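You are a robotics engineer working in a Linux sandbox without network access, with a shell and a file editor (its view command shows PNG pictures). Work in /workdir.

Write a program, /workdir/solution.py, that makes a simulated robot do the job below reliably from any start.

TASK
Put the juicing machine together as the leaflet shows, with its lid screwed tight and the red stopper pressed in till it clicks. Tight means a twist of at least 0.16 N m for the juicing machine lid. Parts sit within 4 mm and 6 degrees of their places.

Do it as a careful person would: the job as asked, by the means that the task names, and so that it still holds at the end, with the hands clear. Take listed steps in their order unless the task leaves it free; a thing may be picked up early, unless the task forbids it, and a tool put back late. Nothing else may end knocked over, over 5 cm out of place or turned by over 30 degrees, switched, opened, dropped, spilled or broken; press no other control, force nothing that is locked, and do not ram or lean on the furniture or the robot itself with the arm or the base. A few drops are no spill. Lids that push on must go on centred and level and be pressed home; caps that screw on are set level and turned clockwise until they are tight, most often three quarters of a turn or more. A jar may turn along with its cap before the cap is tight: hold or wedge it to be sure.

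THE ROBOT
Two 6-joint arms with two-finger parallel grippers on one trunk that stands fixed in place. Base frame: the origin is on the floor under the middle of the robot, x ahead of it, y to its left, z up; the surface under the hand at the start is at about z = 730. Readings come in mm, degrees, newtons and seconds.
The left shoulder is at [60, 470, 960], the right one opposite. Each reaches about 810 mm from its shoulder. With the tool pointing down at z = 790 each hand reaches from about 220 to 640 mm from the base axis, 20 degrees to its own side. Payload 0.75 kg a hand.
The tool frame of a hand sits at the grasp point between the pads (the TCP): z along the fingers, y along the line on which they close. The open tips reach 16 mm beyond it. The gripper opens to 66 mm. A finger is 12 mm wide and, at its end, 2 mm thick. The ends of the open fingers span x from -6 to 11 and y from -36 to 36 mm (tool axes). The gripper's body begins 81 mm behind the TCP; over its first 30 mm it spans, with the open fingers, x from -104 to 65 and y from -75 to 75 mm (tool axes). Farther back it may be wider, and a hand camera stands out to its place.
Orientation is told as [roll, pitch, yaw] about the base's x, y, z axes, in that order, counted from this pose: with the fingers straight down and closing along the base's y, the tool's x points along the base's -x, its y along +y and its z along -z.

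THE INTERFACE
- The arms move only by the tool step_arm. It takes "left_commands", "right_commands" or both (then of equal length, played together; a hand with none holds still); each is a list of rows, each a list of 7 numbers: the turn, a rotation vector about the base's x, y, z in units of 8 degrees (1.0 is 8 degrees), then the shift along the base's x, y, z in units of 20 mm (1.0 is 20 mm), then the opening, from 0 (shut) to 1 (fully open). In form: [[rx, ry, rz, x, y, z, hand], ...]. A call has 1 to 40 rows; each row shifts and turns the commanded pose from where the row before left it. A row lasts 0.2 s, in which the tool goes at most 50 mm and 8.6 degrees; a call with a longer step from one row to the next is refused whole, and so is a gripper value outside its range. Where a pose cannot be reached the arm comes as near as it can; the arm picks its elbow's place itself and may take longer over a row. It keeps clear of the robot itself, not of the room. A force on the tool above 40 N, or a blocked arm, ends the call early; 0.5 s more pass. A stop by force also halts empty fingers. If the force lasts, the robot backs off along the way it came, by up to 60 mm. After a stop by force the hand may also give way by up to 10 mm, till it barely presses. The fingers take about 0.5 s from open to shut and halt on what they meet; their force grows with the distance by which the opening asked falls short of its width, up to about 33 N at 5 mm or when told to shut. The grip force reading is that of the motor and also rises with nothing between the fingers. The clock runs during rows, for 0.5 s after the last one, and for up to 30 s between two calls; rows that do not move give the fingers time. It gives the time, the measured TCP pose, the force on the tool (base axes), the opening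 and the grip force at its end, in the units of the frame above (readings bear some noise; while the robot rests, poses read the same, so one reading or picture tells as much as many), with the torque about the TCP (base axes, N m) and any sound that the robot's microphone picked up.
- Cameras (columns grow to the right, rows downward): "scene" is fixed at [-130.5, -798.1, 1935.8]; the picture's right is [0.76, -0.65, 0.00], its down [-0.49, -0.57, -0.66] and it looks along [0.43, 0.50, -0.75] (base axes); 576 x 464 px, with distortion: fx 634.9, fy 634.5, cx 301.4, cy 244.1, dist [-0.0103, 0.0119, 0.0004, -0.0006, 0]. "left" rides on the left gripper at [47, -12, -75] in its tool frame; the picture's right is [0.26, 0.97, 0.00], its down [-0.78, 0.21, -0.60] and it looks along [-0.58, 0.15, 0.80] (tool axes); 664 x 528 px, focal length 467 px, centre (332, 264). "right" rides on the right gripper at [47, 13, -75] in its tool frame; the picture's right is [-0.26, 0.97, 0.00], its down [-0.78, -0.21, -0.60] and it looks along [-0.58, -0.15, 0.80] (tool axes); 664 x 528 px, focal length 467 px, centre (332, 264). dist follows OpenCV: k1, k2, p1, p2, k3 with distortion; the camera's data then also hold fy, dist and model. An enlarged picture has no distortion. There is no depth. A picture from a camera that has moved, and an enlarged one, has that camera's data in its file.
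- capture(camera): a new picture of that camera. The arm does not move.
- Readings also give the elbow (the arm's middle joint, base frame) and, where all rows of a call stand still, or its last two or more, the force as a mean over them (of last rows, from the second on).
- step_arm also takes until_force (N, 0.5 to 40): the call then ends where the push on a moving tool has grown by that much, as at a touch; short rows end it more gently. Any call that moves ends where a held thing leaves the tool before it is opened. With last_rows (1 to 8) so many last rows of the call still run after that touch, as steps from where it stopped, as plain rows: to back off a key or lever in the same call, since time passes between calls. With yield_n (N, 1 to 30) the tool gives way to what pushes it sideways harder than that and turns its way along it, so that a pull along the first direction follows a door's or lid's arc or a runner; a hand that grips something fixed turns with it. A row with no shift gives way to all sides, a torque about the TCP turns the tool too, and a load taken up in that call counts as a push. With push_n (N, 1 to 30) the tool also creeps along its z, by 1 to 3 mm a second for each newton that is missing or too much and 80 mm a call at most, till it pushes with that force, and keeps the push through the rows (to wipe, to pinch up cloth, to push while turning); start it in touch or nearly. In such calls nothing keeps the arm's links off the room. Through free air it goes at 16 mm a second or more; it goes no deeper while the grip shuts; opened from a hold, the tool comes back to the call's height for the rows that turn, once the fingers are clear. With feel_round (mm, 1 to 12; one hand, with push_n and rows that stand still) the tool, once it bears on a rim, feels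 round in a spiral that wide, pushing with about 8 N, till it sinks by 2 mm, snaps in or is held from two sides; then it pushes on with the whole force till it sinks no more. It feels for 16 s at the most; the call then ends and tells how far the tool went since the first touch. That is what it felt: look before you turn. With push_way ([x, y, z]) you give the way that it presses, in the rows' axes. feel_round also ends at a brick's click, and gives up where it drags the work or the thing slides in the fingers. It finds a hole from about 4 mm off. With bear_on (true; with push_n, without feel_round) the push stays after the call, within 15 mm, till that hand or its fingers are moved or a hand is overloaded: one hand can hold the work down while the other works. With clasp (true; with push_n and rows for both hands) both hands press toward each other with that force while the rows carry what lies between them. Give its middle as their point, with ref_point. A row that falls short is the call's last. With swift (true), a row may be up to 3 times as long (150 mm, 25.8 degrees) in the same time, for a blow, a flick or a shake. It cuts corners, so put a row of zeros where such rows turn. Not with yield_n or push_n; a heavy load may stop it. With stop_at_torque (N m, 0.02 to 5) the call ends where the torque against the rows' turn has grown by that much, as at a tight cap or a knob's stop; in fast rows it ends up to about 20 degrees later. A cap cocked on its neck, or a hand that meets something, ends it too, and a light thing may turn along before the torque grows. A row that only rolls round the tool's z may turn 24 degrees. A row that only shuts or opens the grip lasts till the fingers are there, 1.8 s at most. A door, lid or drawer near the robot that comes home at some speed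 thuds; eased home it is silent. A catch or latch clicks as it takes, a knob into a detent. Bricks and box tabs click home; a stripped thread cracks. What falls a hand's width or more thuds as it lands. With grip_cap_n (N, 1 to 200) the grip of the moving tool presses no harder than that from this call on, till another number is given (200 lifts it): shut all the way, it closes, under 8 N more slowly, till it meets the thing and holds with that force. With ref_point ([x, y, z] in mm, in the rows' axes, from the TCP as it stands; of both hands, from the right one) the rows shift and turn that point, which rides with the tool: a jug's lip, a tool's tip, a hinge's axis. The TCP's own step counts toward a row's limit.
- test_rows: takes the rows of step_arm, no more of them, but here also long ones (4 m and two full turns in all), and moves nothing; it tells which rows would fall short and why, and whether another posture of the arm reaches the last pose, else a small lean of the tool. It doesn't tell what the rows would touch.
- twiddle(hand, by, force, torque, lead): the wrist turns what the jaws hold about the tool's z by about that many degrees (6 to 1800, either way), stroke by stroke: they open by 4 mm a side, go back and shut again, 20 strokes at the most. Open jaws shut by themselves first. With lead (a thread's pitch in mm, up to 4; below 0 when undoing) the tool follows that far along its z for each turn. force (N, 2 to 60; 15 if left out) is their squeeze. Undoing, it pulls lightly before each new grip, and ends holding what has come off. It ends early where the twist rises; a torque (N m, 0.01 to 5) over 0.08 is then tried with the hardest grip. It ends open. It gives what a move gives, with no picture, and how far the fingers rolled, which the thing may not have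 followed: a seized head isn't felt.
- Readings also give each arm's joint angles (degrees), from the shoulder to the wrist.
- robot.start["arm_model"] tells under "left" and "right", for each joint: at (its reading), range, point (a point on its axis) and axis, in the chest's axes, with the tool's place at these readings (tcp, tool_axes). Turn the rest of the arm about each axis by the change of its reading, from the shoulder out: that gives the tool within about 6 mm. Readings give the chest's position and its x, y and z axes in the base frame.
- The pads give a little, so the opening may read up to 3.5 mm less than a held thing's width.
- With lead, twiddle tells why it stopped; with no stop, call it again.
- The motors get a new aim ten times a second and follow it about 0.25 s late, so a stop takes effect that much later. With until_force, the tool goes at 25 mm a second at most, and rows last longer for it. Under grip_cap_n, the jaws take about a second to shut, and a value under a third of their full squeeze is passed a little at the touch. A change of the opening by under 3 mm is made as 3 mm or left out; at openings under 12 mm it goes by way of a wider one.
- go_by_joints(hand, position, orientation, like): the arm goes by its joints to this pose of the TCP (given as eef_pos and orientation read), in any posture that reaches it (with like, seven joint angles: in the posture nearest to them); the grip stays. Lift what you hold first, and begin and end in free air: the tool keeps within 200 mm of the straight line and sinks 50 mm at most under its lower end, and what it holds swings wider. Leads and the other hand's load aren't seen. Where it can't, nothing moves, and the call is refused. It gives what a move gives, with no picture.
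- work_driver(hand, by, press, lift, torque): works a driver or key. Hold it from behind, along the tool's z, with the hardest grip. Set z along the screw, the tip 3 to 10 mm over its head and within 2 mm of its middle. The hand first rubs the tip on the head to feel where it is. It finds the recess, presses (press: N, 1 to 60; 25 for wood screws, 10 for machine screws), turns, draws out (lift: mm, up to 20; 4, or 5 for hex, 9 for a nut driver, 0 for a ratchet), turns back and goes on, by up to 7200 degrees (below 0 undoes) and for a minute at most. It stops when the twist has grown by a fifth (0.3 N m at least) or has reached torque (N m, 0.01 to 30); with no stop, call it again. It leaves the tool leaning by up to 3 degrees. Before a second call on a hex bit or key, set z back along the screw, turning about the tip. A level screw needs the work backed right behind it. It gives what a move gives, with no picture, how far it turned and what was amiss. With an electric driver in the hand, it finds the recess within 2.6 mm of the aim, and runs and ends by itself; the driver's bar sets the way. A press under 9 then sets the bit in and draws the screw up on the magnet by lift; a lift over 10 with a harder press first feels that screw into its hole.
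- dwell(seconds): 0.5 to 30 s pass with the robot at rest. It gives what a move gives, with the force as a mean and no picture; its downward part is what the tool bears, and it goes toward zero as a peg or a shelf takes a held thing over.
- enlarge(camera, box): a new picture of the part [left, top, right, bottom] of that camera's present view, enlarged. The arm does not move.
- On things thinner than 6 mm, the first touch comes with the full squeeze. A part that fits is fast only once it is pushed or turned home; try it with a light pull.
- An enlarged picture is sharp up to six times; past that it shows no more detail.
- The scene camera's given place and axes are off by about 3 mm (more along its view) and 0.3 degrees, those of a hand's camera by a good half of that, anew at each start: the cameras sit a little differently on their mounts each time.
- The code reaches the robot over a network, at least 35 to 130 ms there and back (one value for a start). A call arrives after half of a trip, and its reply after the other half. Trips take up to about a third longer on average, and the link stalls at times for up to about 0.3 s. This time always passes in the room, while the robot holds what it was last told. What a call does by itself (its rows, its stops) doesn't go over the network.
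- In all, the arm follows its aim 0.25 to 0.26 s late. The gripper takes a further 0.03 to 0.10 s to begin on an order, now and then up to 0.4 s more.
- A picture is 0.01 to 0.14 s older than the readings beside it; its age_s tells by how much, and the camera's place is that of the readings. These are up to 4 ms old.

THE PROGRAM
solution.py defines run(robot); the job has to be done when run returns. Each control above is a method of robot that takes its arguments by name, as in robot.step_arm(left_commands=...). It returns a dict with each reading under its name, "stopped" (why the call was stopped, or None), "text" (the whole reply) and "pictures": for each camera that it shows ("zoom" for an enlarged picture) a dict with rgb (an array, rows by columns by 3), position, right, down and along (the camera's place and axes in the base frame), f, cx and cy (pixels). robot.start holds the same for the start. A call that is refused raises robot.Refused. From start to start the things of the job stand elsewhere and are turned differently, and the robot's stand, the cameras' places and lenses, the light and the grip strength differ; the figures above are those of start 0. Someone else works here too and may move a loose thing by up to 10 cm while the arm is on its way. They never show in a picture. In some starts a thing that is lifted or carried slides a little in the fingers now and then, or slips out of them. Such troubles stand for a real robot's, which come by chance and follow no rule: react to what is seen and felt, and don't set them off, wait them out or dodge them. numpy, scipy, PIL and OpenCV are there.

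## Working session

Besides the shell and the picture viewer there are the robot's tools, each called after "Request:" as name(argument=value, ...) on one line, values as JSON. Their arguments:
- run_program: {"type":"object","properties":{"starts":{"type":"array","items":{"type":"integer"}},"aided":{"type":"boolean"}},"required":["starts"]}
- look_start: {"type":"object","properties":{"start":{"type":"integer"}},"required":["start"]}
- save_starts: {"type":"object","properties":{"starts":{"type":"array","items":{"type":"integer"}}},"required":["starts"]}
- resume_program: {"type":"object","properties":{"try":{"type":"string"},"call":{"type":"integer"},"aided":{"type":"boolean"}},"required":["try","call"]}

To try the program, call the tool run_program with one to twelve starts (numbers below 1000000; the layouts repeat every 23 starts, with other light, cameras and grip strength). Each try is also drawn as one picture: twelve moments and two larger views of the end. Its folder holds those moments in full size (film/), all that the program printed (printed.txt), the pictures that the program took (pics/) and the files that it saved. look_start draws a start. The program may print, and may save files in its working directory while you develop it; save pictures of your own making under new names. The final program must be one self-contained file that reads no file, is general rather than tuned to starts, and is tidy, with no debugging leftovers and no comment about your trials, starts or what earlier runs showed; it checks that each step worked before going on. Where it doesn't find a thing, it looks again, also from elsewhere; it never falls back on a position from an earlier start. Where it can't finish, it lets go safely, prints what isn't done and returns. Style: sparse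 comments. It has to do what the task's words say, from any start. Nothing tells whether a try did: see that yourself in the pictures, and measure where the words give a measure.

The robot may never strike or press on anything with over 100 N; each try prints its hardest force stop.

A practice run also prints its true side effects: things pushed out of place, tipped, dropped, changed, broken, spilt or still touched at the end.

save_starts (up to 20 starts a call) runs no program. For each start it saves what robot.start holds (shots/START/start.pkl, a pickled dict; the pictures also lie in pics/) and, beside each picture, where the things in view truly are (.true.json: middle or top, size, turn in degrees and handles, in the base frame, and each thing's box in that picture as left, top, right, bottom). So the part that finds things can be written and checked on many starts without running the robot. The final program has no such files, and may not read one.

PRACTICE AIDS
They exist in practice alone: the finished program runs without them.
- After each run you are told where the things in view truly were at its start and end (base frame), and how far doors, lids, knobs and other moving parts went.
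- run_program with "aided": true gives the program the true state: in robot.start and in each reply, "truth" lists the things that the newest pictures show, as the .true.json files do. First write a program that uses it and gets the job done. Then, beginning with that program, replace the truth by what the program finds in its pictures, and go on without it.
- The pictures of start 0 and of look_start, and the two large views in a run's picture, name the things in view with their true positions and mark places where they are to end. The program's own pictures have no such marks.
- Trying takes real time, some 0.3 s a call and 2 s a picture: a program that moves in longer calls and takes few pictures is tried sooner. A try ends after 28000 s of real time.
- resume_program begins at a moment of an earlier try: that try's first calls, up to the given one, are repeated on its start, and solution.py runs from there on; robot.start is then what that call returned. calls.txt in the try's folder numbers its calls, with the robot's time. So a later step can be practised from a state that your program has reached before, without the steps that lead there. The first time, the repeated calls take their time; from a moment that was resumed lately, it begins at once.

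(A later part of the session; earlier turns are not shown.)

```bash
cd /workdir; cat dev/p7_job.py
```

```text
# ---------------------------------------------------------------- how each part is held and where it goes

class Grip:
    """The finger tips take a part at this radius and height, across this width, opened to this gap.

    The hand leans outward to suit a sloping wall, and may slant about the line on which it closes.
    The spare slant only serves to set a fallen part right again.
    """

    def __init__(self, radius, height, width, gap, slants=(0, 12, 24), lean=0.0, force=200, spare=55):
        self.radius, self.width, self.gap, self.force = radius, width, gap, force
        self.back = about("y", lean) @ UP
        each = np.array(sorted({sign * slant for slant in (*slants, spare) for sign in (-1, 1)}) * 2)
        flips = np.repeat((0, 180), len(each) // 2)
        axes = about("y", lean) @ np.array([[0, 1, 0], [1, 0, 0], [0, 0, -1]]) @ about("z", flips) @ about("y", each)
        self.poses = frame((radius, 0, height) - 11 * axes[:, :, 2], axes)
        self.cost = ((np.abs(each) - slants[0]) / 30) ** 2 + 30 * (np.abs(each) == spare)


class Seat:
    """The place of a part on the one below it, and the heights above that place that matter on the way in.

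    The part clears everything at `top`, is lined up at each of the `gates`, may be let go once it
    is down to `engaged`, and is held no lower than `floor`. It may have to be turned by up to
    `swivel` before it fits.
    """

    def __init__(self, below, local, top=0, gates=(), engaged=0, floor=-3, swivel=0):
        self.below, self.local = below, local
        self.top, self.gates, self.engaged, self.floor, self.swivel = top, gates, engaged, floor, swivel

    @property
    def pose(self):
        return self.below.pose @ self.local if self.below else self.local

    def offset(self, body):
        """How far the part is from here: sideways, in height and in tilt."""
        gap = body.place - self.pose[:3, 3]
        return norm(gap[:2]), gap[2], tilt_of(inverse(self.pose) @ body.pose)


GRIPS = {"base": Grip(67.2, 151, 5, 26, (0, 15, 25, 35, 45)),
         "beaker": Grip(40.6, 82, 3, 24, lean=3.9), "cup": Grip(40.6, 82, 3, 24, lean=3.9),
         "sieve": Grip(40.7, 27, 10.5, 28), "bowl": Grip(62.6, 69, 3, 24, lean=1.5),
         "seal": Grip(0, 16, 38, 52, (0, 8, 16, 26), force=4), "cage": Grip(55.4, 59, 5, 22),
         "strainer": Grip(52.6, 67, 10.5, 27, lean=28), "auger": Grip(0, 68, 21.4, 40, (0, 12, 24, 36)),
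         "lid": Grip(0, 64, 54, 66, (0, 12, 24, 36)), "hopper": Grip(46, 35, 2.5, 20, (0, 12), lean=42),
         "pusher": Grip(0, 74, 31, 50, (24, 36, 48, 60), spare=75),
         "stopper": Grip(0, 24, 21.8, 42, (45, 60, 75, 90, 105, 120), spare=135)}
PRESSES = {"seal": Grip(0, 24, 0, 28, (0, 4)), "stopper": Grip(0, 37, 0, 8, (0, 10, 20))}
SEATS = {"cup": ("base", polar(RING_RADIUS, PULP_SIDE, PLATE_TOP), 4, [4], 6),
         "beaker": ("base", polar(RING_RADIUS, JUICE_SIDE, PLATE_TOP), 4, [4], 6),
         "sieve": ("beaker", UP * 68.5, 22, [12], 6),
         "bowl": ("base", UP * DECK, 46, [16], 11),
         "seal": ("base", UP * DECK, 85, [46, 16], 18, 11),
         "cage": ("bowl", UP * 5, 80, [80], 36, 28),
         "strainer": ("bowl", UP * 5, 80, [30], 34, 26),
         "auger": ("base", UP * (DECK + 20), 65, [26], 19, -3, 60),
         "lid": ("bowl", UP * 79, 21, [6], 3),
         "hopper": ("lid", UP * 65, 16, [16], 8),
         "pusher": ("hopper", UP * -32, 76, [50], 25),
         "stopper": ("bowl", polar(SPOUT_RADIUS, JUICE_SIDE, 11.7), 12.3, [12.3], 9)}
SIDES = {"left": ("lid", "bowl", "hopper", "auger", "pusher"),
         "right": ("sieve", "cage", "strainer", "cup", "beaker", "seal", "stopper")}
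TURN_STEP = 15
TURNS = spun(np.arange(0, 360, TURN_STEP))
PADS = frame((0, 0, 11))
AWKWARD = 24.0
ATTEMPTS = 6
LID_TRAVEL, LID_TURN, LID_TORQUE = 5.0, 270.0, 0.38


def hover(arm, seat):
    """Where a load waits, counted from clear of its seat: the way on from there takes up the shoulder's friction."""
    return 25 * UP + 14 * unit((arm.shoulder - seat.pose[:3, 3]) * (1, 1, 0))


# ---------------------------------------------------------------- looking

class Eyes:
    """Finds the parts and keeps their estimates fresh."""

    def __init__(self, world, mover):
        self.world, self.mover, self.things = world, mover, world.things

    def view(self, arm, target, size, dips, subject=None, busy=()):
        """Looks at a spot from where the least is in the way; the other hand is about to take the busy poses."""
        world, other = self.world, self.world.other(arm)
        options = np.array([(swing, dip, far) for swing in range(-45, 46, 15) for dip in dips for far in (0, 60, 130)])
        poses = np.array([viewpoint(arm, target, bearing(target - arm.shoulder) + swing, dip, 170 + 2.2 * size + far)
                          for swing, dip, far in options])
        cost = Space(world, arm, gap=FULL_GAP, busy=busy).cost(poses, margin=44) / 2
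        cost += (((options - (0, dips[0], 0)) / (45, 25, 90)) ** 2).sum(1)
        screens = [(body.shape, body.pose) for body in world.known() if body is not subject]
        screens += other.solids(busy[0] if busy else None)
        points = target + [polar(0.7 * size, angle, z * size) for angle in range(0, 360, 45) for z in (-0.6, 0.6)]
        for i in np.argsort(cost)[:25]:
            eye = carry(poses[i], world.cameras[arm.name].local[:3, 3])
            cost[i] += 8 * np.any([shape.hides(pose, eye, points) for shape, pose in screens], axis=0).mean() - 8
            cost[i] += min(length_of(arm.pose, poses[i]) / 60, 1)
        if not np.isfinite(cost.min()):
            raise Failure(f"the {arm.name} hand finds no place to look from")
        if arm.opening < 1:
            self.mover.jaws(arm, FULL_GAP)
        if length_of(arm.pose, poses[cost.argmin()]) > 20:
            self.mover.travel(arm, poses[cost.argmin()])
        return world.look(arm.name)

    def watch(self, arm, body, pose, busy):
        """Sets this hand's camera on the part's coming pose."""
        self.view(arm, carry(pose, body.shape.middle), min(body.shape.size, 75), (28, 15, 42), body, busy)

    def park(self, arm):
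        self.mover.travel(arm, viewpoint(arm, np.array([500, 380 * arm.side, 745]), 0, 72, 410))

    def examine(self, body, arms):
        """Looks at a part with these hands' cameras and the fixed one. Returns the best share of it found."""
        found = [self.world.look(arm.name) for arm in arms]
        found.append(self.world.look("scene", body.middle, 2 * body.shape.size + 110))
        return max(each.get(body, 0) for each in found)

    def confirm(self, body, arms):
        """Makes sure that a thing at rest has not been moved."""
        if body not in self.world.seen and self.examine(body, arms) < SEEN / 2:
            body.vague = True
            raise Failure(f"the {body.name} is not where it was")

    def doubt(self, body):
        """Allows for the play that a part has in its seat."""
        self.world.loosen(body, np.r_[0.5, 0.5, 0, 0, 0, DEG if body.parent else 0.2 * DEG])

    def survey(self):
        world = self.world
        for arm in world.arms.values():
            self.mover.travel(arm, viewpoint(arm, np.array([520, 0, 745]), -45 * arm.side, 42, 520))
        tiles = [View(world, world.shoot("scene", np.array([470, y, 760]), 480), world.cameras["scene"])
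                 for y in (330, 0, -330)]
        for name, xs, ys in (("base", (450, 660), (-110, 140)), ("left tray", (450, 600), (220, 490)),
                             ("right tray", (450, 600), (-440, -180))):
            body = self.things[name]
            world.put(body, likeliest(world, body, tiles, xs, ys), np.r_[15, 15, 0.3, 0.002, 0.002, 2 * DEG])
            for tile in tiles:
                world.fit(tile.picture, [body])
            body.vague = False
        for arm in world.arms.values():
            world.look(arm.name)
        for arm in world.arms.values():
            views = (tiles[:2] if arm.name == "left" else tiles[1:]) + self.scan(arm)
            for name in SIDES[arm.name]:
                self.assume(self.things[name], self.seek(self.things[name], views, arm))

    def scan(self, arm):
        """Views of this hand's half of the table."""
        views = []
        for x, y, heading, dip in ((520, 230, -45, 65), (520, 330, 0, 72), (300, 300, -25, 82)):
            self.mover.travel(arm, viewpoint(arm, np.array([x, y * arm.side, 745]), heading * arm.side, dip, 410))
            self.world.look(arm.name)
            views.append(View(self.world, self.world.picture, self.things[arm.name + " tray"]))
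        return views

    def seek(self, body, views, arm):
        return likeliest(self.world, body, views, (200, 730), sorted((30 * arm.side, 620 * arm.side)))

    def assume(self, body, pose):
        """The body rests on the table at about this pose."""
        self.world.put(body, pose, np.zeros(6))
        self.world.loosen(body, np.r_[4, 4, 0.3, 0.002, 0.002, 3 * DEG], frame(pose[:3, 3]))
        if body.name == "stopper":
            self.world.loosen(body, spread(1, 5))

    def trial(self, body, view, pose, askew):
        """Fits the thing to the view from this pose. Returns the share of it found."""
        self.assume(body, pose)
        if askew:
            self.world.loosen(body, spread(6, 8))
        return self.world.fit(view.picture, [body]).get(body, 0)

    def refind(self, body, view):
        """Searches a fresh view round the place where a loose thing was. Returns whether it is found."""
        before, bounds = body.pose, body.middle[:2, None] + (-130, 130)
        tilts = sorted(postures(body), key=lambda tilt: abs(tilt - tilt_of(before)))[:None if body.fallen else 1]
        poses = [before] + [likeliest(self.world, body, [view], *bounds, tilt) for tilt in tilts]
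        for askew in (body.fallen, True):
            best = max(poses, key=lambda pose: self.trial(body, view, pose, askew))
            if self.trial(body, view, best, askew) > FOUND:
                body.vague = body.fallen = False
                return True
        self.assume(body, before)
        return False

    def inspect(self, arm, body):
        """Finds a loose thing anew from near by, as it may have been moved; failing that, all over the table."""
        world, size = self.world, np.clip(body.shape.size, 50, 100)
        for width, dips in ((size, (62, 50, 74)), (110, (74, 62, 50)), (size, (50, 62, 74))):
            body.vague = True
            found = self.view(arm, body.middle, width, dips, body)
            view = View(world, world.picture, world.cameras[arm.name])
            if self.refind(body, view):
                for other, share in found.items():
                    if other.name in SEATS and other is not body and not other.parent and share < SEEN / 2 \
                            and norm(other.place - body.place) < 160:
                        self.refind(other, view)
                return
            if width == 110 and body.name in SEATS:
                self.assume(body, self.seek(body, self.scan(arm), arm))
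        raise Failure(f"cannot find the {body.name}")


# ---------------------------------------------------------------- handling

class Hands:
    """Takes parts, sets them down, presses and turns them."""

    def __init__(self, world, mover, eyes):
        self.world, self.mover, self.eyes, self.base = world, mover, eyes, world.things["base"]

    def backward(self, body, hold):
        """The way along which the fingers leave the part."""
        grip = GRIPS[body.name]
        return body.pose[:3, :3] @ about("z", bearing(hold[:3, 3])) @ grip.back if grip.radius else UP

    def holds(self, body):
        """The tool poses that grip the part, in its own axes, by turn about its axis and by slant."""
        first = bearing(body.pose[2, :3]) + 90 if body.lying else 0
        return TURNS[:, None] @ spun(first) @ GRIPS[body.name].poses

    def costs(self, arm, body, grip, *stations):
        return Space(self.world, arm, [body, self.world.other(arm)], grip.gap).cost(*stations)

    def placing(self, arm, body, seat):
        """How awkward it is to set the part on the seat with each hold."""
        poses = seat.pose @ self.holds(body)
        cost = self.costs(arm, body, GRIPS[body.name], shifted(poses, UP * max(seat.floor, 0)),
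                          shifted(poses, UP * seat.top + hover(arm, seat)))
        return np.max([np.roll(cost, -steps, 0) for steps in range(seat.swivel // TURN_STEP + 1)], axis=0)

    def choose(self, arm, body, seat=None):
        """The best hold for taking the part, the tool's pose with it on the seat, and how awkward they are."""
        grip, holds = GRIPS[body.name], self.holds(body)
        poses = body.pose @ holds
        backs = np.array([[self.backward(body, hold) for hold in row] for row in holds])
        take = self.costs(arm, body, grip, poses, shifted(poses, 60 * backs))
        take += grip.cost + 0.3 * self.world.rng.random(take.shape)
        if body.lying:
            take[np.abs(poses[..., 2, 1]) > 0.1 + abs(grip.back[0])] = np.inf
        if seat is None:
            return holds.reshape(-1, 4, 4)[take.argmin()], None, take.min()
        total = take[:, None] + self.placing(arm, body, seat)
        if body.name in KEYED:
            total[~np.eye(len(TURNS), dtype=bool)] = np.inf
        i, j, k = np.unravel_index(total.argmin(), total.shape)
        return holds[i, k], seat.pose @ holds[j, k], total.min()

    def approach(self, arm, body, hold, gap, back, clear):
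        """Brings the fingers to the hold from this far back, where they are clear, looking twice on the way."""
        world, mover = self.world, self.mover
        mover.travel(arm, shifted(body.pose @ hold, back * (clear + 35)))
        world.loosen(body, np.r_[1, 1, 0, 0, 0, 0], frame(body.local[:3, 3]))
        if self.eyes.examine(body, [arm]) < SEEN:
            raise Failure(f"the {body.name} is not where it was")
        mover.jaws(arm, gap)
        mover.reach(arm, shifted(body.pose @ hold, back * clear), 2.0)
        if self.eyes.examine(body, [arm]) < SEEN:
            raise Failure(f"the {body.name} is not where it was")
        mover.reach(arm, body.pose @ hold, 1.2, speed=50)

    def pick(self, arm, body, hold):
        world, mover, grip = self.world, self.mover, GRIPS[body.name]
        back = self.backward(body, hold)
        depth = ((body.shape.corners - hold[:3, 3]) @ body.pose[:3, :3].T @ back).max()
        self.approach(arm, body, hold, grip.gap, back, max(depth, -5) + 23)
        mover.jaws(arm, 0, grip_cap_n=grip.force)
        if not max(grip.width - 4.5, 0.3) < arm.gap < grip.width + 4:
            raise Failure(f"the fingers missed the {body.name}")
        world.attach(body, arm)
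        arm.load = body
        mover.check(arm, mover.straight(arm, shifted(arm.pose, UP * 30), 50))
        self.check_hold(arm, 1.5, [arm])

    def holding(self, arm):
        return arm.load is not None and arm.gap > max(GRIPS[arm.load.name].width - 6, 0.3)
< truncated lines 282-427 >
...l(arm, left / count, count)

    def wind(self, arm):
        """One clockwise stroke, in small steps once the twist rises. Returns whether it got tight."""
        lead = LID_TRAVEL / LID_TURN
        for _ in range(12):
            count = min(int((160 - arm.joints(arm.read)[5]) / 6), 40)
            if count < 2:
                break
            if self.mover.roll(arm, 6, count, lead, stop_at_torque=0.25)["stopped"]:
                for _ in range(10):
                    if self.mover.roll(arm, 2, 1, lead)[arm.name + "_ft_torque"][2] >= LID_TORQUE:
                        return True
                    if arm.joints(arm.read)[5] > 160:
                        break
        return False

    def screw(self, lid):
        """Turns the lid by its chute till it is tight, coming in from the side. Returns how far it went."""
        world, mover, turned = self.world, self.mover, 0.0
        arm = min(world.arms.values(), key=lambda arm: norm(arm.shoulder - lid.place))
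        back = unit((arm.shoulder - lid.place) * (1, 1, 0))
        upright = frame(carry(lid.pose, (0, 0, 45)), about("z", bearing(-back)) @ DOWN_POSE)
        hold, entry = inverse(lid.pose) @ upright, arm.joints(upright)[5] - arm.offsets[5]
        self.eyes.watch(world.other(arm), lid, lid.pose, [upright @ spun(angle) for angle in (0, 90, 180, 270)])
        self.approach(arm, lid, hold, FULL_GAP, back, 52)
        try:
            for force in (24, 24, 200, 200):
                self.roll_to(arm, -150)
                mover.reach(arm, frame(carry(lid.pose, hold[:3, 3]), about("z", bearing(-arm.pose[:3, 0])) @ DOWN_POSE))
                mover.jaws(arm, 0, grip_cap_n=force)
                mover.strain(arm, arm.pose, -3 * UP)
                start = arm.joints(arm.read)[5]
                tight = self.wind(arm)
                turned += arm.joints(arm.read)[5] - start
                mover.relax(arm)
                mover.jaws(arm, FULL_GAP, grip_cap_n=200)
                if tight:
                    return turned
            raise Failure("the lid does not get tight")
        finally:
            self.roll_to(arm, entry)
            mover.straight(arm, shifted(arm.pose, back * 70), 50)


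# ---------------------------------------------------------------- the job

class Job:
    def __init__(self, robot):
        self.world = World(robot)
        self.mover = Mover(self.world)
        self.eyes = Eyes(self.world, self.mover)
        self.hands = Hands(self.world, self.mover, self.eyes)
        self.things, self.arms, self.base = self.world.things, self.world.arms, self.world.things["base"]
        self.seats = {name: Seat(self.things[below], frame(point), *heights)
                      for name, (below, point, *heights) in SEATS.items()}
        self.trays = [self.things[name + " tray"] for name in self.arms]
        self.owner = {name: arm for arm in self.arms.values() for name in SIDES[arm.name]}
        self.todo = list(SEATS)

    def gaps(self, steps, bodies):
        """How near the base's plate comes to these bodies after each of the steps."""
        tree = cKDTree(np.concatenate([carry(body.pose, body.shape.skin(SKIN_STEP))[:, :2] for body in bodies]))
        rim = np.concatenate([np.linspace(a, b, int(norm(b - a) / 8) + 2) for a, b in self.base.shape.lines if a[2] < 5])
        rim = carry(self.base.pose, rim)[:, :2] + steps[..., None, :2]
        return tree.query(rim, distance_upper_bound=30)[0].min(-1)

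    def best_pull(self, arm):
        """The shift of the base after which this arm can point straight down at it, and how awkward that is."""
        lengths = np.arange(0, 300, 5)
        steps = lengths[:, None] * np.array([polar(1, angle) for angle in range(0, 360, 3)])[:, None]
        gaps = np.minimum.accumulate(self.gaps(steps, self.trays)[:, 1:], axis=1)
        steps = steps[:, :-1]
        places = self.base.place + steps
        near, far = (np.linalg.norm((places - each.shoulder)[..., :2], axis=2) for each in (arm, self.world.other(arm)))
        excess = [(16 - gaps) / 2, (near - 525) / 6, (far - 595) / 12, (375 - places[..., 0]) / 8]
        cost = (np.maximum(excess, 0) ** 2).sum(0) + (steps[..., 1] / 60) ** 2 + lengths[:-1] / 500
        return steps.reshape(-1, 3)[cost.argmin()], cost.min()

    def place_base(self):
        """Has the base stand where one arm can point straight down at it; that arm is to have the seal, too."""
        pulls = {arm: self.best_pull(arm) for arm in self.arms.values()}
        due = {arm: norm(step) > 25 for arm, (step, _) in pulls.items()}
        main = self.owner["seal"] = min(pulls, key=lambda arm: pulls[arm][1] + 1.5 * arm.side + 5 * due[arm])
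        seal, other = self.things["seal"], self.world.other(main)
        if seal.place[1] * main.side < -60:
            self.eyes.inspect(other, seal)
            self.move(seal, other, (270, 0))
        if due[main]:
            self.make_room(pulls[main][0])
            self.pull_base(main)

    def make_room(self, step):
        """Moves loose parts out of the base's way."""
        for name in self.todo:
            body, arm = self.things[name], self.owner[name]
            if self.gaps(np.linspace(0, 1.1, 30)[:, None] * step, [body]).min() < 16 or body.place[1] * arm.side < 0:
                self.eyes.inspect(arm, body)
                self.move(body, arm)

    def move(self, body, arm, wanted=None):
        """Moves a loose part to a better place on the table."""
        hold, _, cost = self.hands.choose(arm, body)
        if not np.isfinite(cost):
            raise Failure(f"no way to hold the {body.name}")
        self.eyes.park(self.world.other(arm))
        self.hands.pick(arm, body, hold)
        self.hands.set_aside(arm, wanted)

    def pull_base(self, arm):
        """Draws the base nearer by its collar, since the hands cannot point down where it stands."""
        world, mover, base, grip, other = self.world, self.mover, self.base, GRIPS["base"], self.world.other(arm)
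        holds = spun(180) @ grip.poses
        space = Space(world, arm, [base, other], grip.gap)
        ends = [pose @ holds for pose in (base.pose, shifted(base.pose, self.best_pull(arm)[0]))]
        best = (2 * grip.cost + sum(space.cost(poses, shifted(poses, UP * 40)) for poses in ends)).argmin()
        hold = holds[best]
        self.eyes.view(other, np.array([(base.place[0] + 330) / 2, base.place[1], TABLE + 100]), 90, (32, 45), base,
                       [poses[best] for poses in ends])
        self.eyes.confirm(base, [other])
        self.hands.approach(arm, base, hold, grip.gap, UP, 26)
        mover.jaws(arm, 0)
        height, drag, stalls = arm.place[2], 10.0, 0
        for _ in range(30):
            step = self.best_pull(arm)[0]
            if norm(step) < 6:
                break
            step = unit(step) * min(norm(step), 22)
            # The waist is weak, so a base that sticks is rocked along the arm's own line.
            step = step + (stalls > 0) * (-1) ** stalls * 14 * unit((arm.shoulder - arm.place) * (1, 1, 0))
            steer = np.clip(-bearing(base.pose[:3, 0]), -4, 4)
            before = arm.place
            aim = frame(np.r_[(before + step)[:2], height], about("z", steer) @ (base.pose @ hold)[:3, :3])
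            mover.strain(arm, aim, drag * unit(step) + 8 * UP)
            moved = (arm.place - before) * (1, 1, 0)
            stalls = stalls + 1 if moved @ step < 0.25 * norm(step) ** 2 else 0
            drag = np.clip(norm(arm.force[:2]), 8, 25)
            base.local = shifted(base.pose, moved)
            world.loosen(base, np.r_[3, 3, 0, 0, 0, 2 * DEG])
            world.look("scene", base.place + UP * 60, 400)
            world.look(other.name)
        mover.relax(arm)
        mover.jaws(arm, grip.gap)
        mover.straight(arm, shifted(arm.pose, UP * 50))
        world.loosen(base, np.r_[2, 2, 0, 0, 0, 1 * DEG])
        self.eyes.examine(base, [other])

    def bring(self, body):
        """Takes the part from where it is to its seat."""
        hands, seat, arm = self.hands, self.seats[body.name], self.owner[body.name]
        for moves in range(3):
            if body.parent is None:
                self.eyes.inspect(arm, body)
            if self.seated(body):
                return
            hold, planned, cost = hands.choose(arm, body, seat)
            if cost < AWKWARD * (1 + 3 * moves):
                break
            self.move(body, arm)
        else:
            raise Failure(f"no way to bring the {body.name} to its place")
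        busy = [shifted(planned, UP * height) for height in (seat.gates[-1], seat.floor)]
        busy += [shifted(planned, UP * seat.top + hover(arm, seat))]
        busy += [shifted(body.pose @ hold, UP * height) for height in (0, 70)]
        self.eyes.watch(self.world.other(arm), body, shifted(seat.pose, UP * seat.gates[-1]), busy)
        self.eyes.confirm(self.base, [self.world.other(arm)])
        hands.pick(arm, body, hold)
        hands.lower(arm, seat, planned)
        hands.release(arm)

    def locate(self, body, drop):
        """Finds the part on the machine, where it has likely sunk by this much."""
        world, seat, start = self.world, self.seats[body.name], body.pose
        self.eyes.doubt(seat.below)
        caught = [seat.offset(body)[1] - gate for gate in seat.gates]
        for sunk, doubt in [(drop, spread(1.5, 2))] + [(sunk, spread(3, 4)) for sunk in [0] + caught if sunk >= 0]:
            world.put(body, shifted(start, -UP * sunk), doubt, self.base)
            if self.eyes.examine(body, self.arms.values()) > 0.3:
                return
        self.fell(body, start[:3, 3])
        raise Failure(f"cannot see the {body.name} on the machine")

    def fell(self, body, point):
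        """The part is likely on the table below this point, any way up."""
        self.eyes.assume(body, frame((*point[:2], floor_under(self.world, point[None])[0])) @ resting(body))
        body.fallen = True

    def seated(self, body):
        aside, height, tilt = self.seats[body.name].offset(body)
        return aside < 3.5 and -LID_TRAVEL - 3 < height < 2.5 and tilt < max(4, 120 / body.shape.size)

    def press_home(self, body):
        """The stopper has to click. The seal is silent: it is pressed till it sinks no more."""
        seat = self.seats[body.name]
        for _ in range(3):
            aside, height, _ = seat.offset(body)
            if self.world.clicked() or aside > 4:
                break
            self.hands.press(body, seat)
            self.locate(body, height)
            if height - seat.offset(body)[1] < 3:
                break
        if body.name == "stopper" and not self.world.clicked():
            raise Failure("the stopper does not click")

    def tighten(self, lid):
        turned = self.hands.screw(lid)
        self.world.loosen(self.things["bowl"], np.r_[1, 1, 0, 0, 0, 3 * DEG])
        self.locate(lid, min(turned / LID_TURN, 1) * LID_TRAVEL)
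        if self.seats["lid"].offset(lid)[1] > 2 - LID_TRAVEL:
            raise Failure("the lid is not screwed down")

    def install(self, body):
        """Does whatever is still missing for the part to sit in its place."""
        name, seat = body.name, self.seats[body.name]
        if "bowl" in self.todo:
            self.place_base()
        aside, height, _ = seat.offset(body)
        if not (body.parent and (self.seated(body) or name in PRESSES and aside < 4 and height < seat.engaged)):
            self.world.heard = ""
            self.bring(body)
            self.locate(body, 0 if name in PRESSES else seat.offset(body)[1])
        if name in PRESSES:
            self.press_home(body)
        if not (self.seated(body) or name == "stopper" and seat.offset(body)[1] < 4):
            raise Failure(f"the {name} is not seated")
        if name == "lid":
            self.tighten(body)

    def review(self):
        """Looks again at the parts that stand loosely on the base; one that is gone is due again."""
        for name in ("sieve", "beaker", "cup"):
            body, arm = self.things[name], self.arms["left" if name == "cup" else "right"]
            if name not in self.todo and body not in self.world.seen:
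                self.eyes.view(arm, body.middle, 70, (42, 28, 55), body)
                if body not in self.world.seen and self.eyes.examine(body, [arm]) < SEEN / 2:
                    self.world.attach(body, None)
                    self.todo.insert(0, name)

    def recover(self):
        """Frees the hands after a step that went wrong, and finds the base again if it has been moved."""
        for arm in self.arms.values():
            if arm.opening == 0:
                self.mover.relax(arm)
            if arm.load and not self.hands.holding(arm):
                self.dropped(arm)
            elif arm.opening == 0 and not arm.load:
                self.mover.jaws(arm, min(arm.gap + 20, FULL_GAP), grip_cap_n=200)
                self.mover.straight(arm, shifted(arm.pose, UP * 40), 50)
        moved = self.base.vague
        if moved:
            free = [arm for arm in self.arms.values() if not arm.load]
            self.eyes.inspect(min(free, key=lambda arm: norm(arm.shoulder - self.base.place)), self.base)
        for arm in self.arms.values():
            if arm.load:
                self.hands.set_aside(arm)
        if moved:
            self.review()

    def dropped(self, arm):
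        """The load is out of the fingers: it is either on the machine or on the table below the hand."""
        body = arm.load
        aside, height, _ = self.seats[body.name].offset(body)
        self.hands.release(arm)
        if aside < 20:
            self.locate(body, height)
        else:
            self.fell(body, body.place)

    def persist(self, step):
        for _ in range(ATTEMPTS):
            try:
                self.recover()
                return step()
            except (Failure, self.world.robot.Refused) as failure:
                print(f"setback: {failure}")
        raise Failure(f"gave up after {ATTEMPTS} attempts")

    def next_part(self):
        self.install(self.things[self.todo[0]])
        self.todo.pop(0)

    def assemble(self):
        self.persist(self.eyes.survey)
        for _ in range(2):
            while self.todo:
                self.persist(self.next_part)
            self.persist(self.review)

    def stand_back(self):
        for arm in self.arms.values():
            self.eyes.park(arm)

    def leave(self):
        try:
            self.persist(self.stand_back)
        except Failure:
            for arm in self.arms.values():
                if arm.load:
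                    self.hands.let_down(arm)
            raise


def run(robot):
    job = Job(robot)
    for step in (job.assemble, job.leave):
        try:
            step()
        except (Failure, robot.Refused) as failure:
            print(failure)
    print("not done: " + ", ".join(job.todo) if job.todo else "the juicing machine is put together")
```

```bash
cd /workdir; sed -n 280,430p dev/p7_job.py
```

```text
    def holding(self, arm):
        return arm.load is not None and arm.gap > max(GRIPS[arm.load.name].width - 6, 0.3)

    def check_hold(self, arm, slip, arms):
        """Finds out how the part now lies in the fingers."""
        for doubt in (slip, 4):
            self.world.loosen(arm.load, spread(doubt, 2 * doubt), PADS)
            if self.holding(arm) and self.eyes.examine(arm.load, arms) >= SEEN:
                return
        raise Failure(f"lost hold or sight of the {arm.load.name}")

    def goal(self, arm, seat, planned, height, aside=0):
        """The tool pose, near the planned one, that holds the load this high above the seat."""
        pose, local = shifted(seat.pose, UP * height + aside), arm.load.local
        if arm.load.name not in KEYED:
            axes = pose[:3, :3].T @ planned[:3, :3] @ local[:3, :3]
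            pose = pose @ spun(np.arctan2(axes[1, 0] - axes[0, 1], axes[0, 0] + axes[1, 1]) / DEG)
        return pose @ inverse(local)

    def sink(self, arm, seat, planned, floor, aside=0, swivel=0):
        """Lowers the load in short steps, till it bears on something or is down to this height.

        Where it bears too early, it is turned by up to the swivel. Returns the plan, turned likewise.
        """
        aim = height = seat.offset(arm.load)[1]
        turns = [4.0 * np.sign(swivel)] * (abs(swivel) // 4)
        while height > floor + 2 and aim > floor - 4:
            if height - aim < 4.5:
                aim = min(aim, height) - 3
            elif turns and height > seat.engaged:
                planned = spun(turns.pop()) @ planned
            else:
                break
            reply = self.mover.nudge(arm, self.goal(arm, seat, planned, aim, aside), arm.load.place, touching=True)
            height = seat.offset(arm.load)[1]
            if reply["stopped"]:
                break
        self.mover.relax(arm)
        return planned

    def lower(self, arm, seat, planned):
        """Takes the load through the seat's gates; where it catches, it is raised and tried a little to one side."""
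        mover, body = self.mover, arm.load
        cameras = [arm, self.world.other(arm)]
        mover.travel(arm, self.goal(arm, seat, planned, seat.top, hover(arm, seat)))
        self.eyes.doubt(seat.below)
        self.check_hold(arm, 1.5, cameras)
        self.eyes.confirm(self.base, cameras)
        if seat.top > seat.gates[0] + 5:
            mover.reach(arm, self.goal(arm, seat, planned, seat.top + 8), 2.0, body.place, 40)
        tried, first = [], planned
        while len(tried) < 14:
            gate = max([gate for gate in seat.gates if gate < seat.offset(body)[1] + 4] + seat.gates[-1:])
            aside = polar(0.6 * np.sqrt(tried.count(gate)), 137.5 * len(tried))
            tried.append(gate)
            mover.reach(arm, self.goal(arm, seat, planned, gate + 7, aside), 1.5, body.place, 40)
            self.check_hold(arm, 0.5, cameras)
            mover.reach(arm, self.goal(arm, seat, planned, gate + 4, aside), 0.7, body.place, 40)
            floor = max([lower + 7 for lower in seat.gates if lower < gate] + [seat.floor])
            swivel = seat.swivel if twist_between(first, planned)[5] < 20 * DEG else -seat.swivel
            planned = self.sink(arm, seat, planned, floor, aside, swivel)
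            self.check_hold(arm, 1, cameras)
            if seat.offset(body)[1] < seat.engaged and self.centred(arm, seat, planned):
                return
        raise Failure(f"the {body.name} does not go in")

    def centred(self, arm, seat, planned):
        """Whether the load may be let go. One that has to drop the last bit is lined up once more."""
        for _ in range(3):
            if seat.floor < 15 or seat.offset(arm.load)[0] < 1.5:
                break
            self.mover.reach(arm, self.goal(arm, seat, planned, seat.floor + 1), 0.7, arm.load.place, 40)
            self.check_hold(arm, 0.5, [arm, self.world.other(arm)])
        return seat.offset(arm.load)[0] < 4

    def release(self, arm):
        """Opens the fingers and draws them off the part."""
        body, mover = arm.load, self.mover
        back = self.backward(body, inverse(body.local))
        self.world.attach(body, None)
        arm.load = None
        mover.jaws(arm, GRIPS[body.name].gap, grip_cap_n=200)
        mover.straight(arm, shifted(arm.pose, back * 30), 50)

    def free_spot(self, body, wanted):
        """A point on the table near the wanted one, away from everything."""
        spots = grid((255, 571), (-480, 481), 15.0).astype(float)
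        spots[:, 2] = floor_under(self.world, spots)
        points = np.concatenate([carry(other.pose, other.shape.skin(SKIN_STEP))
                                 for other in self.world.known() if other is not body])
        room = cKDTree(points[points[:, 2] > TRAY + 2, :2]).query(spots[:, :2])[0] - max(body.shape.radius, 30)
        away = np.linalg.norm(spots[:, :2] - wanted, axis=1)
        return spots[(np.maximum([(40 - room) / 8, (285 - spots[:, 0]) / 25, away / 100], 0) ** 2).sum(0).argmin()]

    def set_aside(self, arm, wanted=None):
        """Sets the load down where it is easy to take again."""
        body, angles = arm.load, np.arange(-180, 180, 15)
        spot = self.free_spot(body, wanted or (380, 340 * arm.side))
        poses = frame(spot, about("z", bearing(arm.shoulder - spot) + angles)) @ resting(body)
        tools = poses @ inverse(body.local)
        cost = Space(self.world, arm, [body]).cost(tools, shifted(tools, UP * 30))
        best = (cost + (angles / 30) ** 2 * (body.name == "stopper")).argmin()
        self.mover.travel(arm, shifted(tools[best], UP * 30))
        self.mover.reach(arm, shifted(tools[best], UP * 8), 2.0, speed=40)
        self.let_down(arm)
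        self.eyes.assume(body, poses[best])

    def let_down(self, arm):
        """Lowers the load onto whatever is under it, and lets go."""
        body = arm.load
        height = carry(body.pose, body.shape.corners)[:, 2].min() - floor_under(self.world, body.place[None])[0]
        self.sink(arm, Seat(None, shifted(body.pose, -UP * height)), arm.pose, -4)
        self.release(arm)

    def press(self, body, seat):
        """Pushes the part straight down with the finger tips, one of them on its high side, ever harder."""
        world, mover, grip = self.world, self.mover, PRESSES[body.name]
        holds = (TURNS[:, None] @ grip.poses).reshape(-1, 4, 4)
        poses = seat.pose @ holds
        arms = list(world.arms.values())
        cost = np.array([self.costs(arm, body, grip, poses, shifted(poses, UP * 45)) for arm in arms])
        cost += np.tile(10 * grip.cost, len(TURNS)) + grip.gap * np.abs(poses[:, :2, 0] @ body.pose[:2, 2])
        if not np.isfinite(cost.min()):
            raise Failure(f"no way to press the {body.name}")
        cost += [[length_of(arm.pose, pose) / 200 for pose in poses] for arm in arms]
        i, j = np.unravel_index(cost.argmin(), cost.shape)
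        arm, hold = arms[i], holds[j]
        self.eyes.watch(world.other(arm), body, seat.pose, [poses[j], shifted(poses[j], UP * 100)])
        raised = max(seat.offset(body)[1], 0) + 6
        if length_of(arm.pose, shifted(seat.pose @ hold, UP * (raised + 20))) > 25:
            mover.travel(arm, shifted(seat.pose @ hold, UP * (raised + 20)))
        self.eyes.examine(body, [arm, world.other(arm)])
        mover.jaws(arm, grip.gap)
        mover.reach(arm, shifted(seat.pose @ hold, UP * raised), 1.0, speed=40)
        for push in np.arange(3, 30, 1.5):
            home = seat.pose @ hold
            reply = mover.strain(arm, shifted(home, UP * (arm.place[2] - home[2, 3] - 1)), -push * UP, 2)
            sunk = body.name == "seal" and arm.place[2] - home[2, 3] < 3
            if reply["stopped"] or world.clicked() or arm.force[2] > (22 if sunk else 32):
                break
        mover.relax(arm)
        mover.straight(arm, shifted(arm.pose, UP * 35), 50)

    def roll_to(self, arm, angle):
        """Turns the open hand on the spot, to this angle of its last joint."""
        left = angle - arm.joints(arm.read)[5]
        count = int(abs(left) / 8) + 1
        self.mover.roll(arm, left / count, count)

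    def wind(self, arm):
        """One clockwise stroke, in small steps once the twist rises. Returns whether it got tight."""
```

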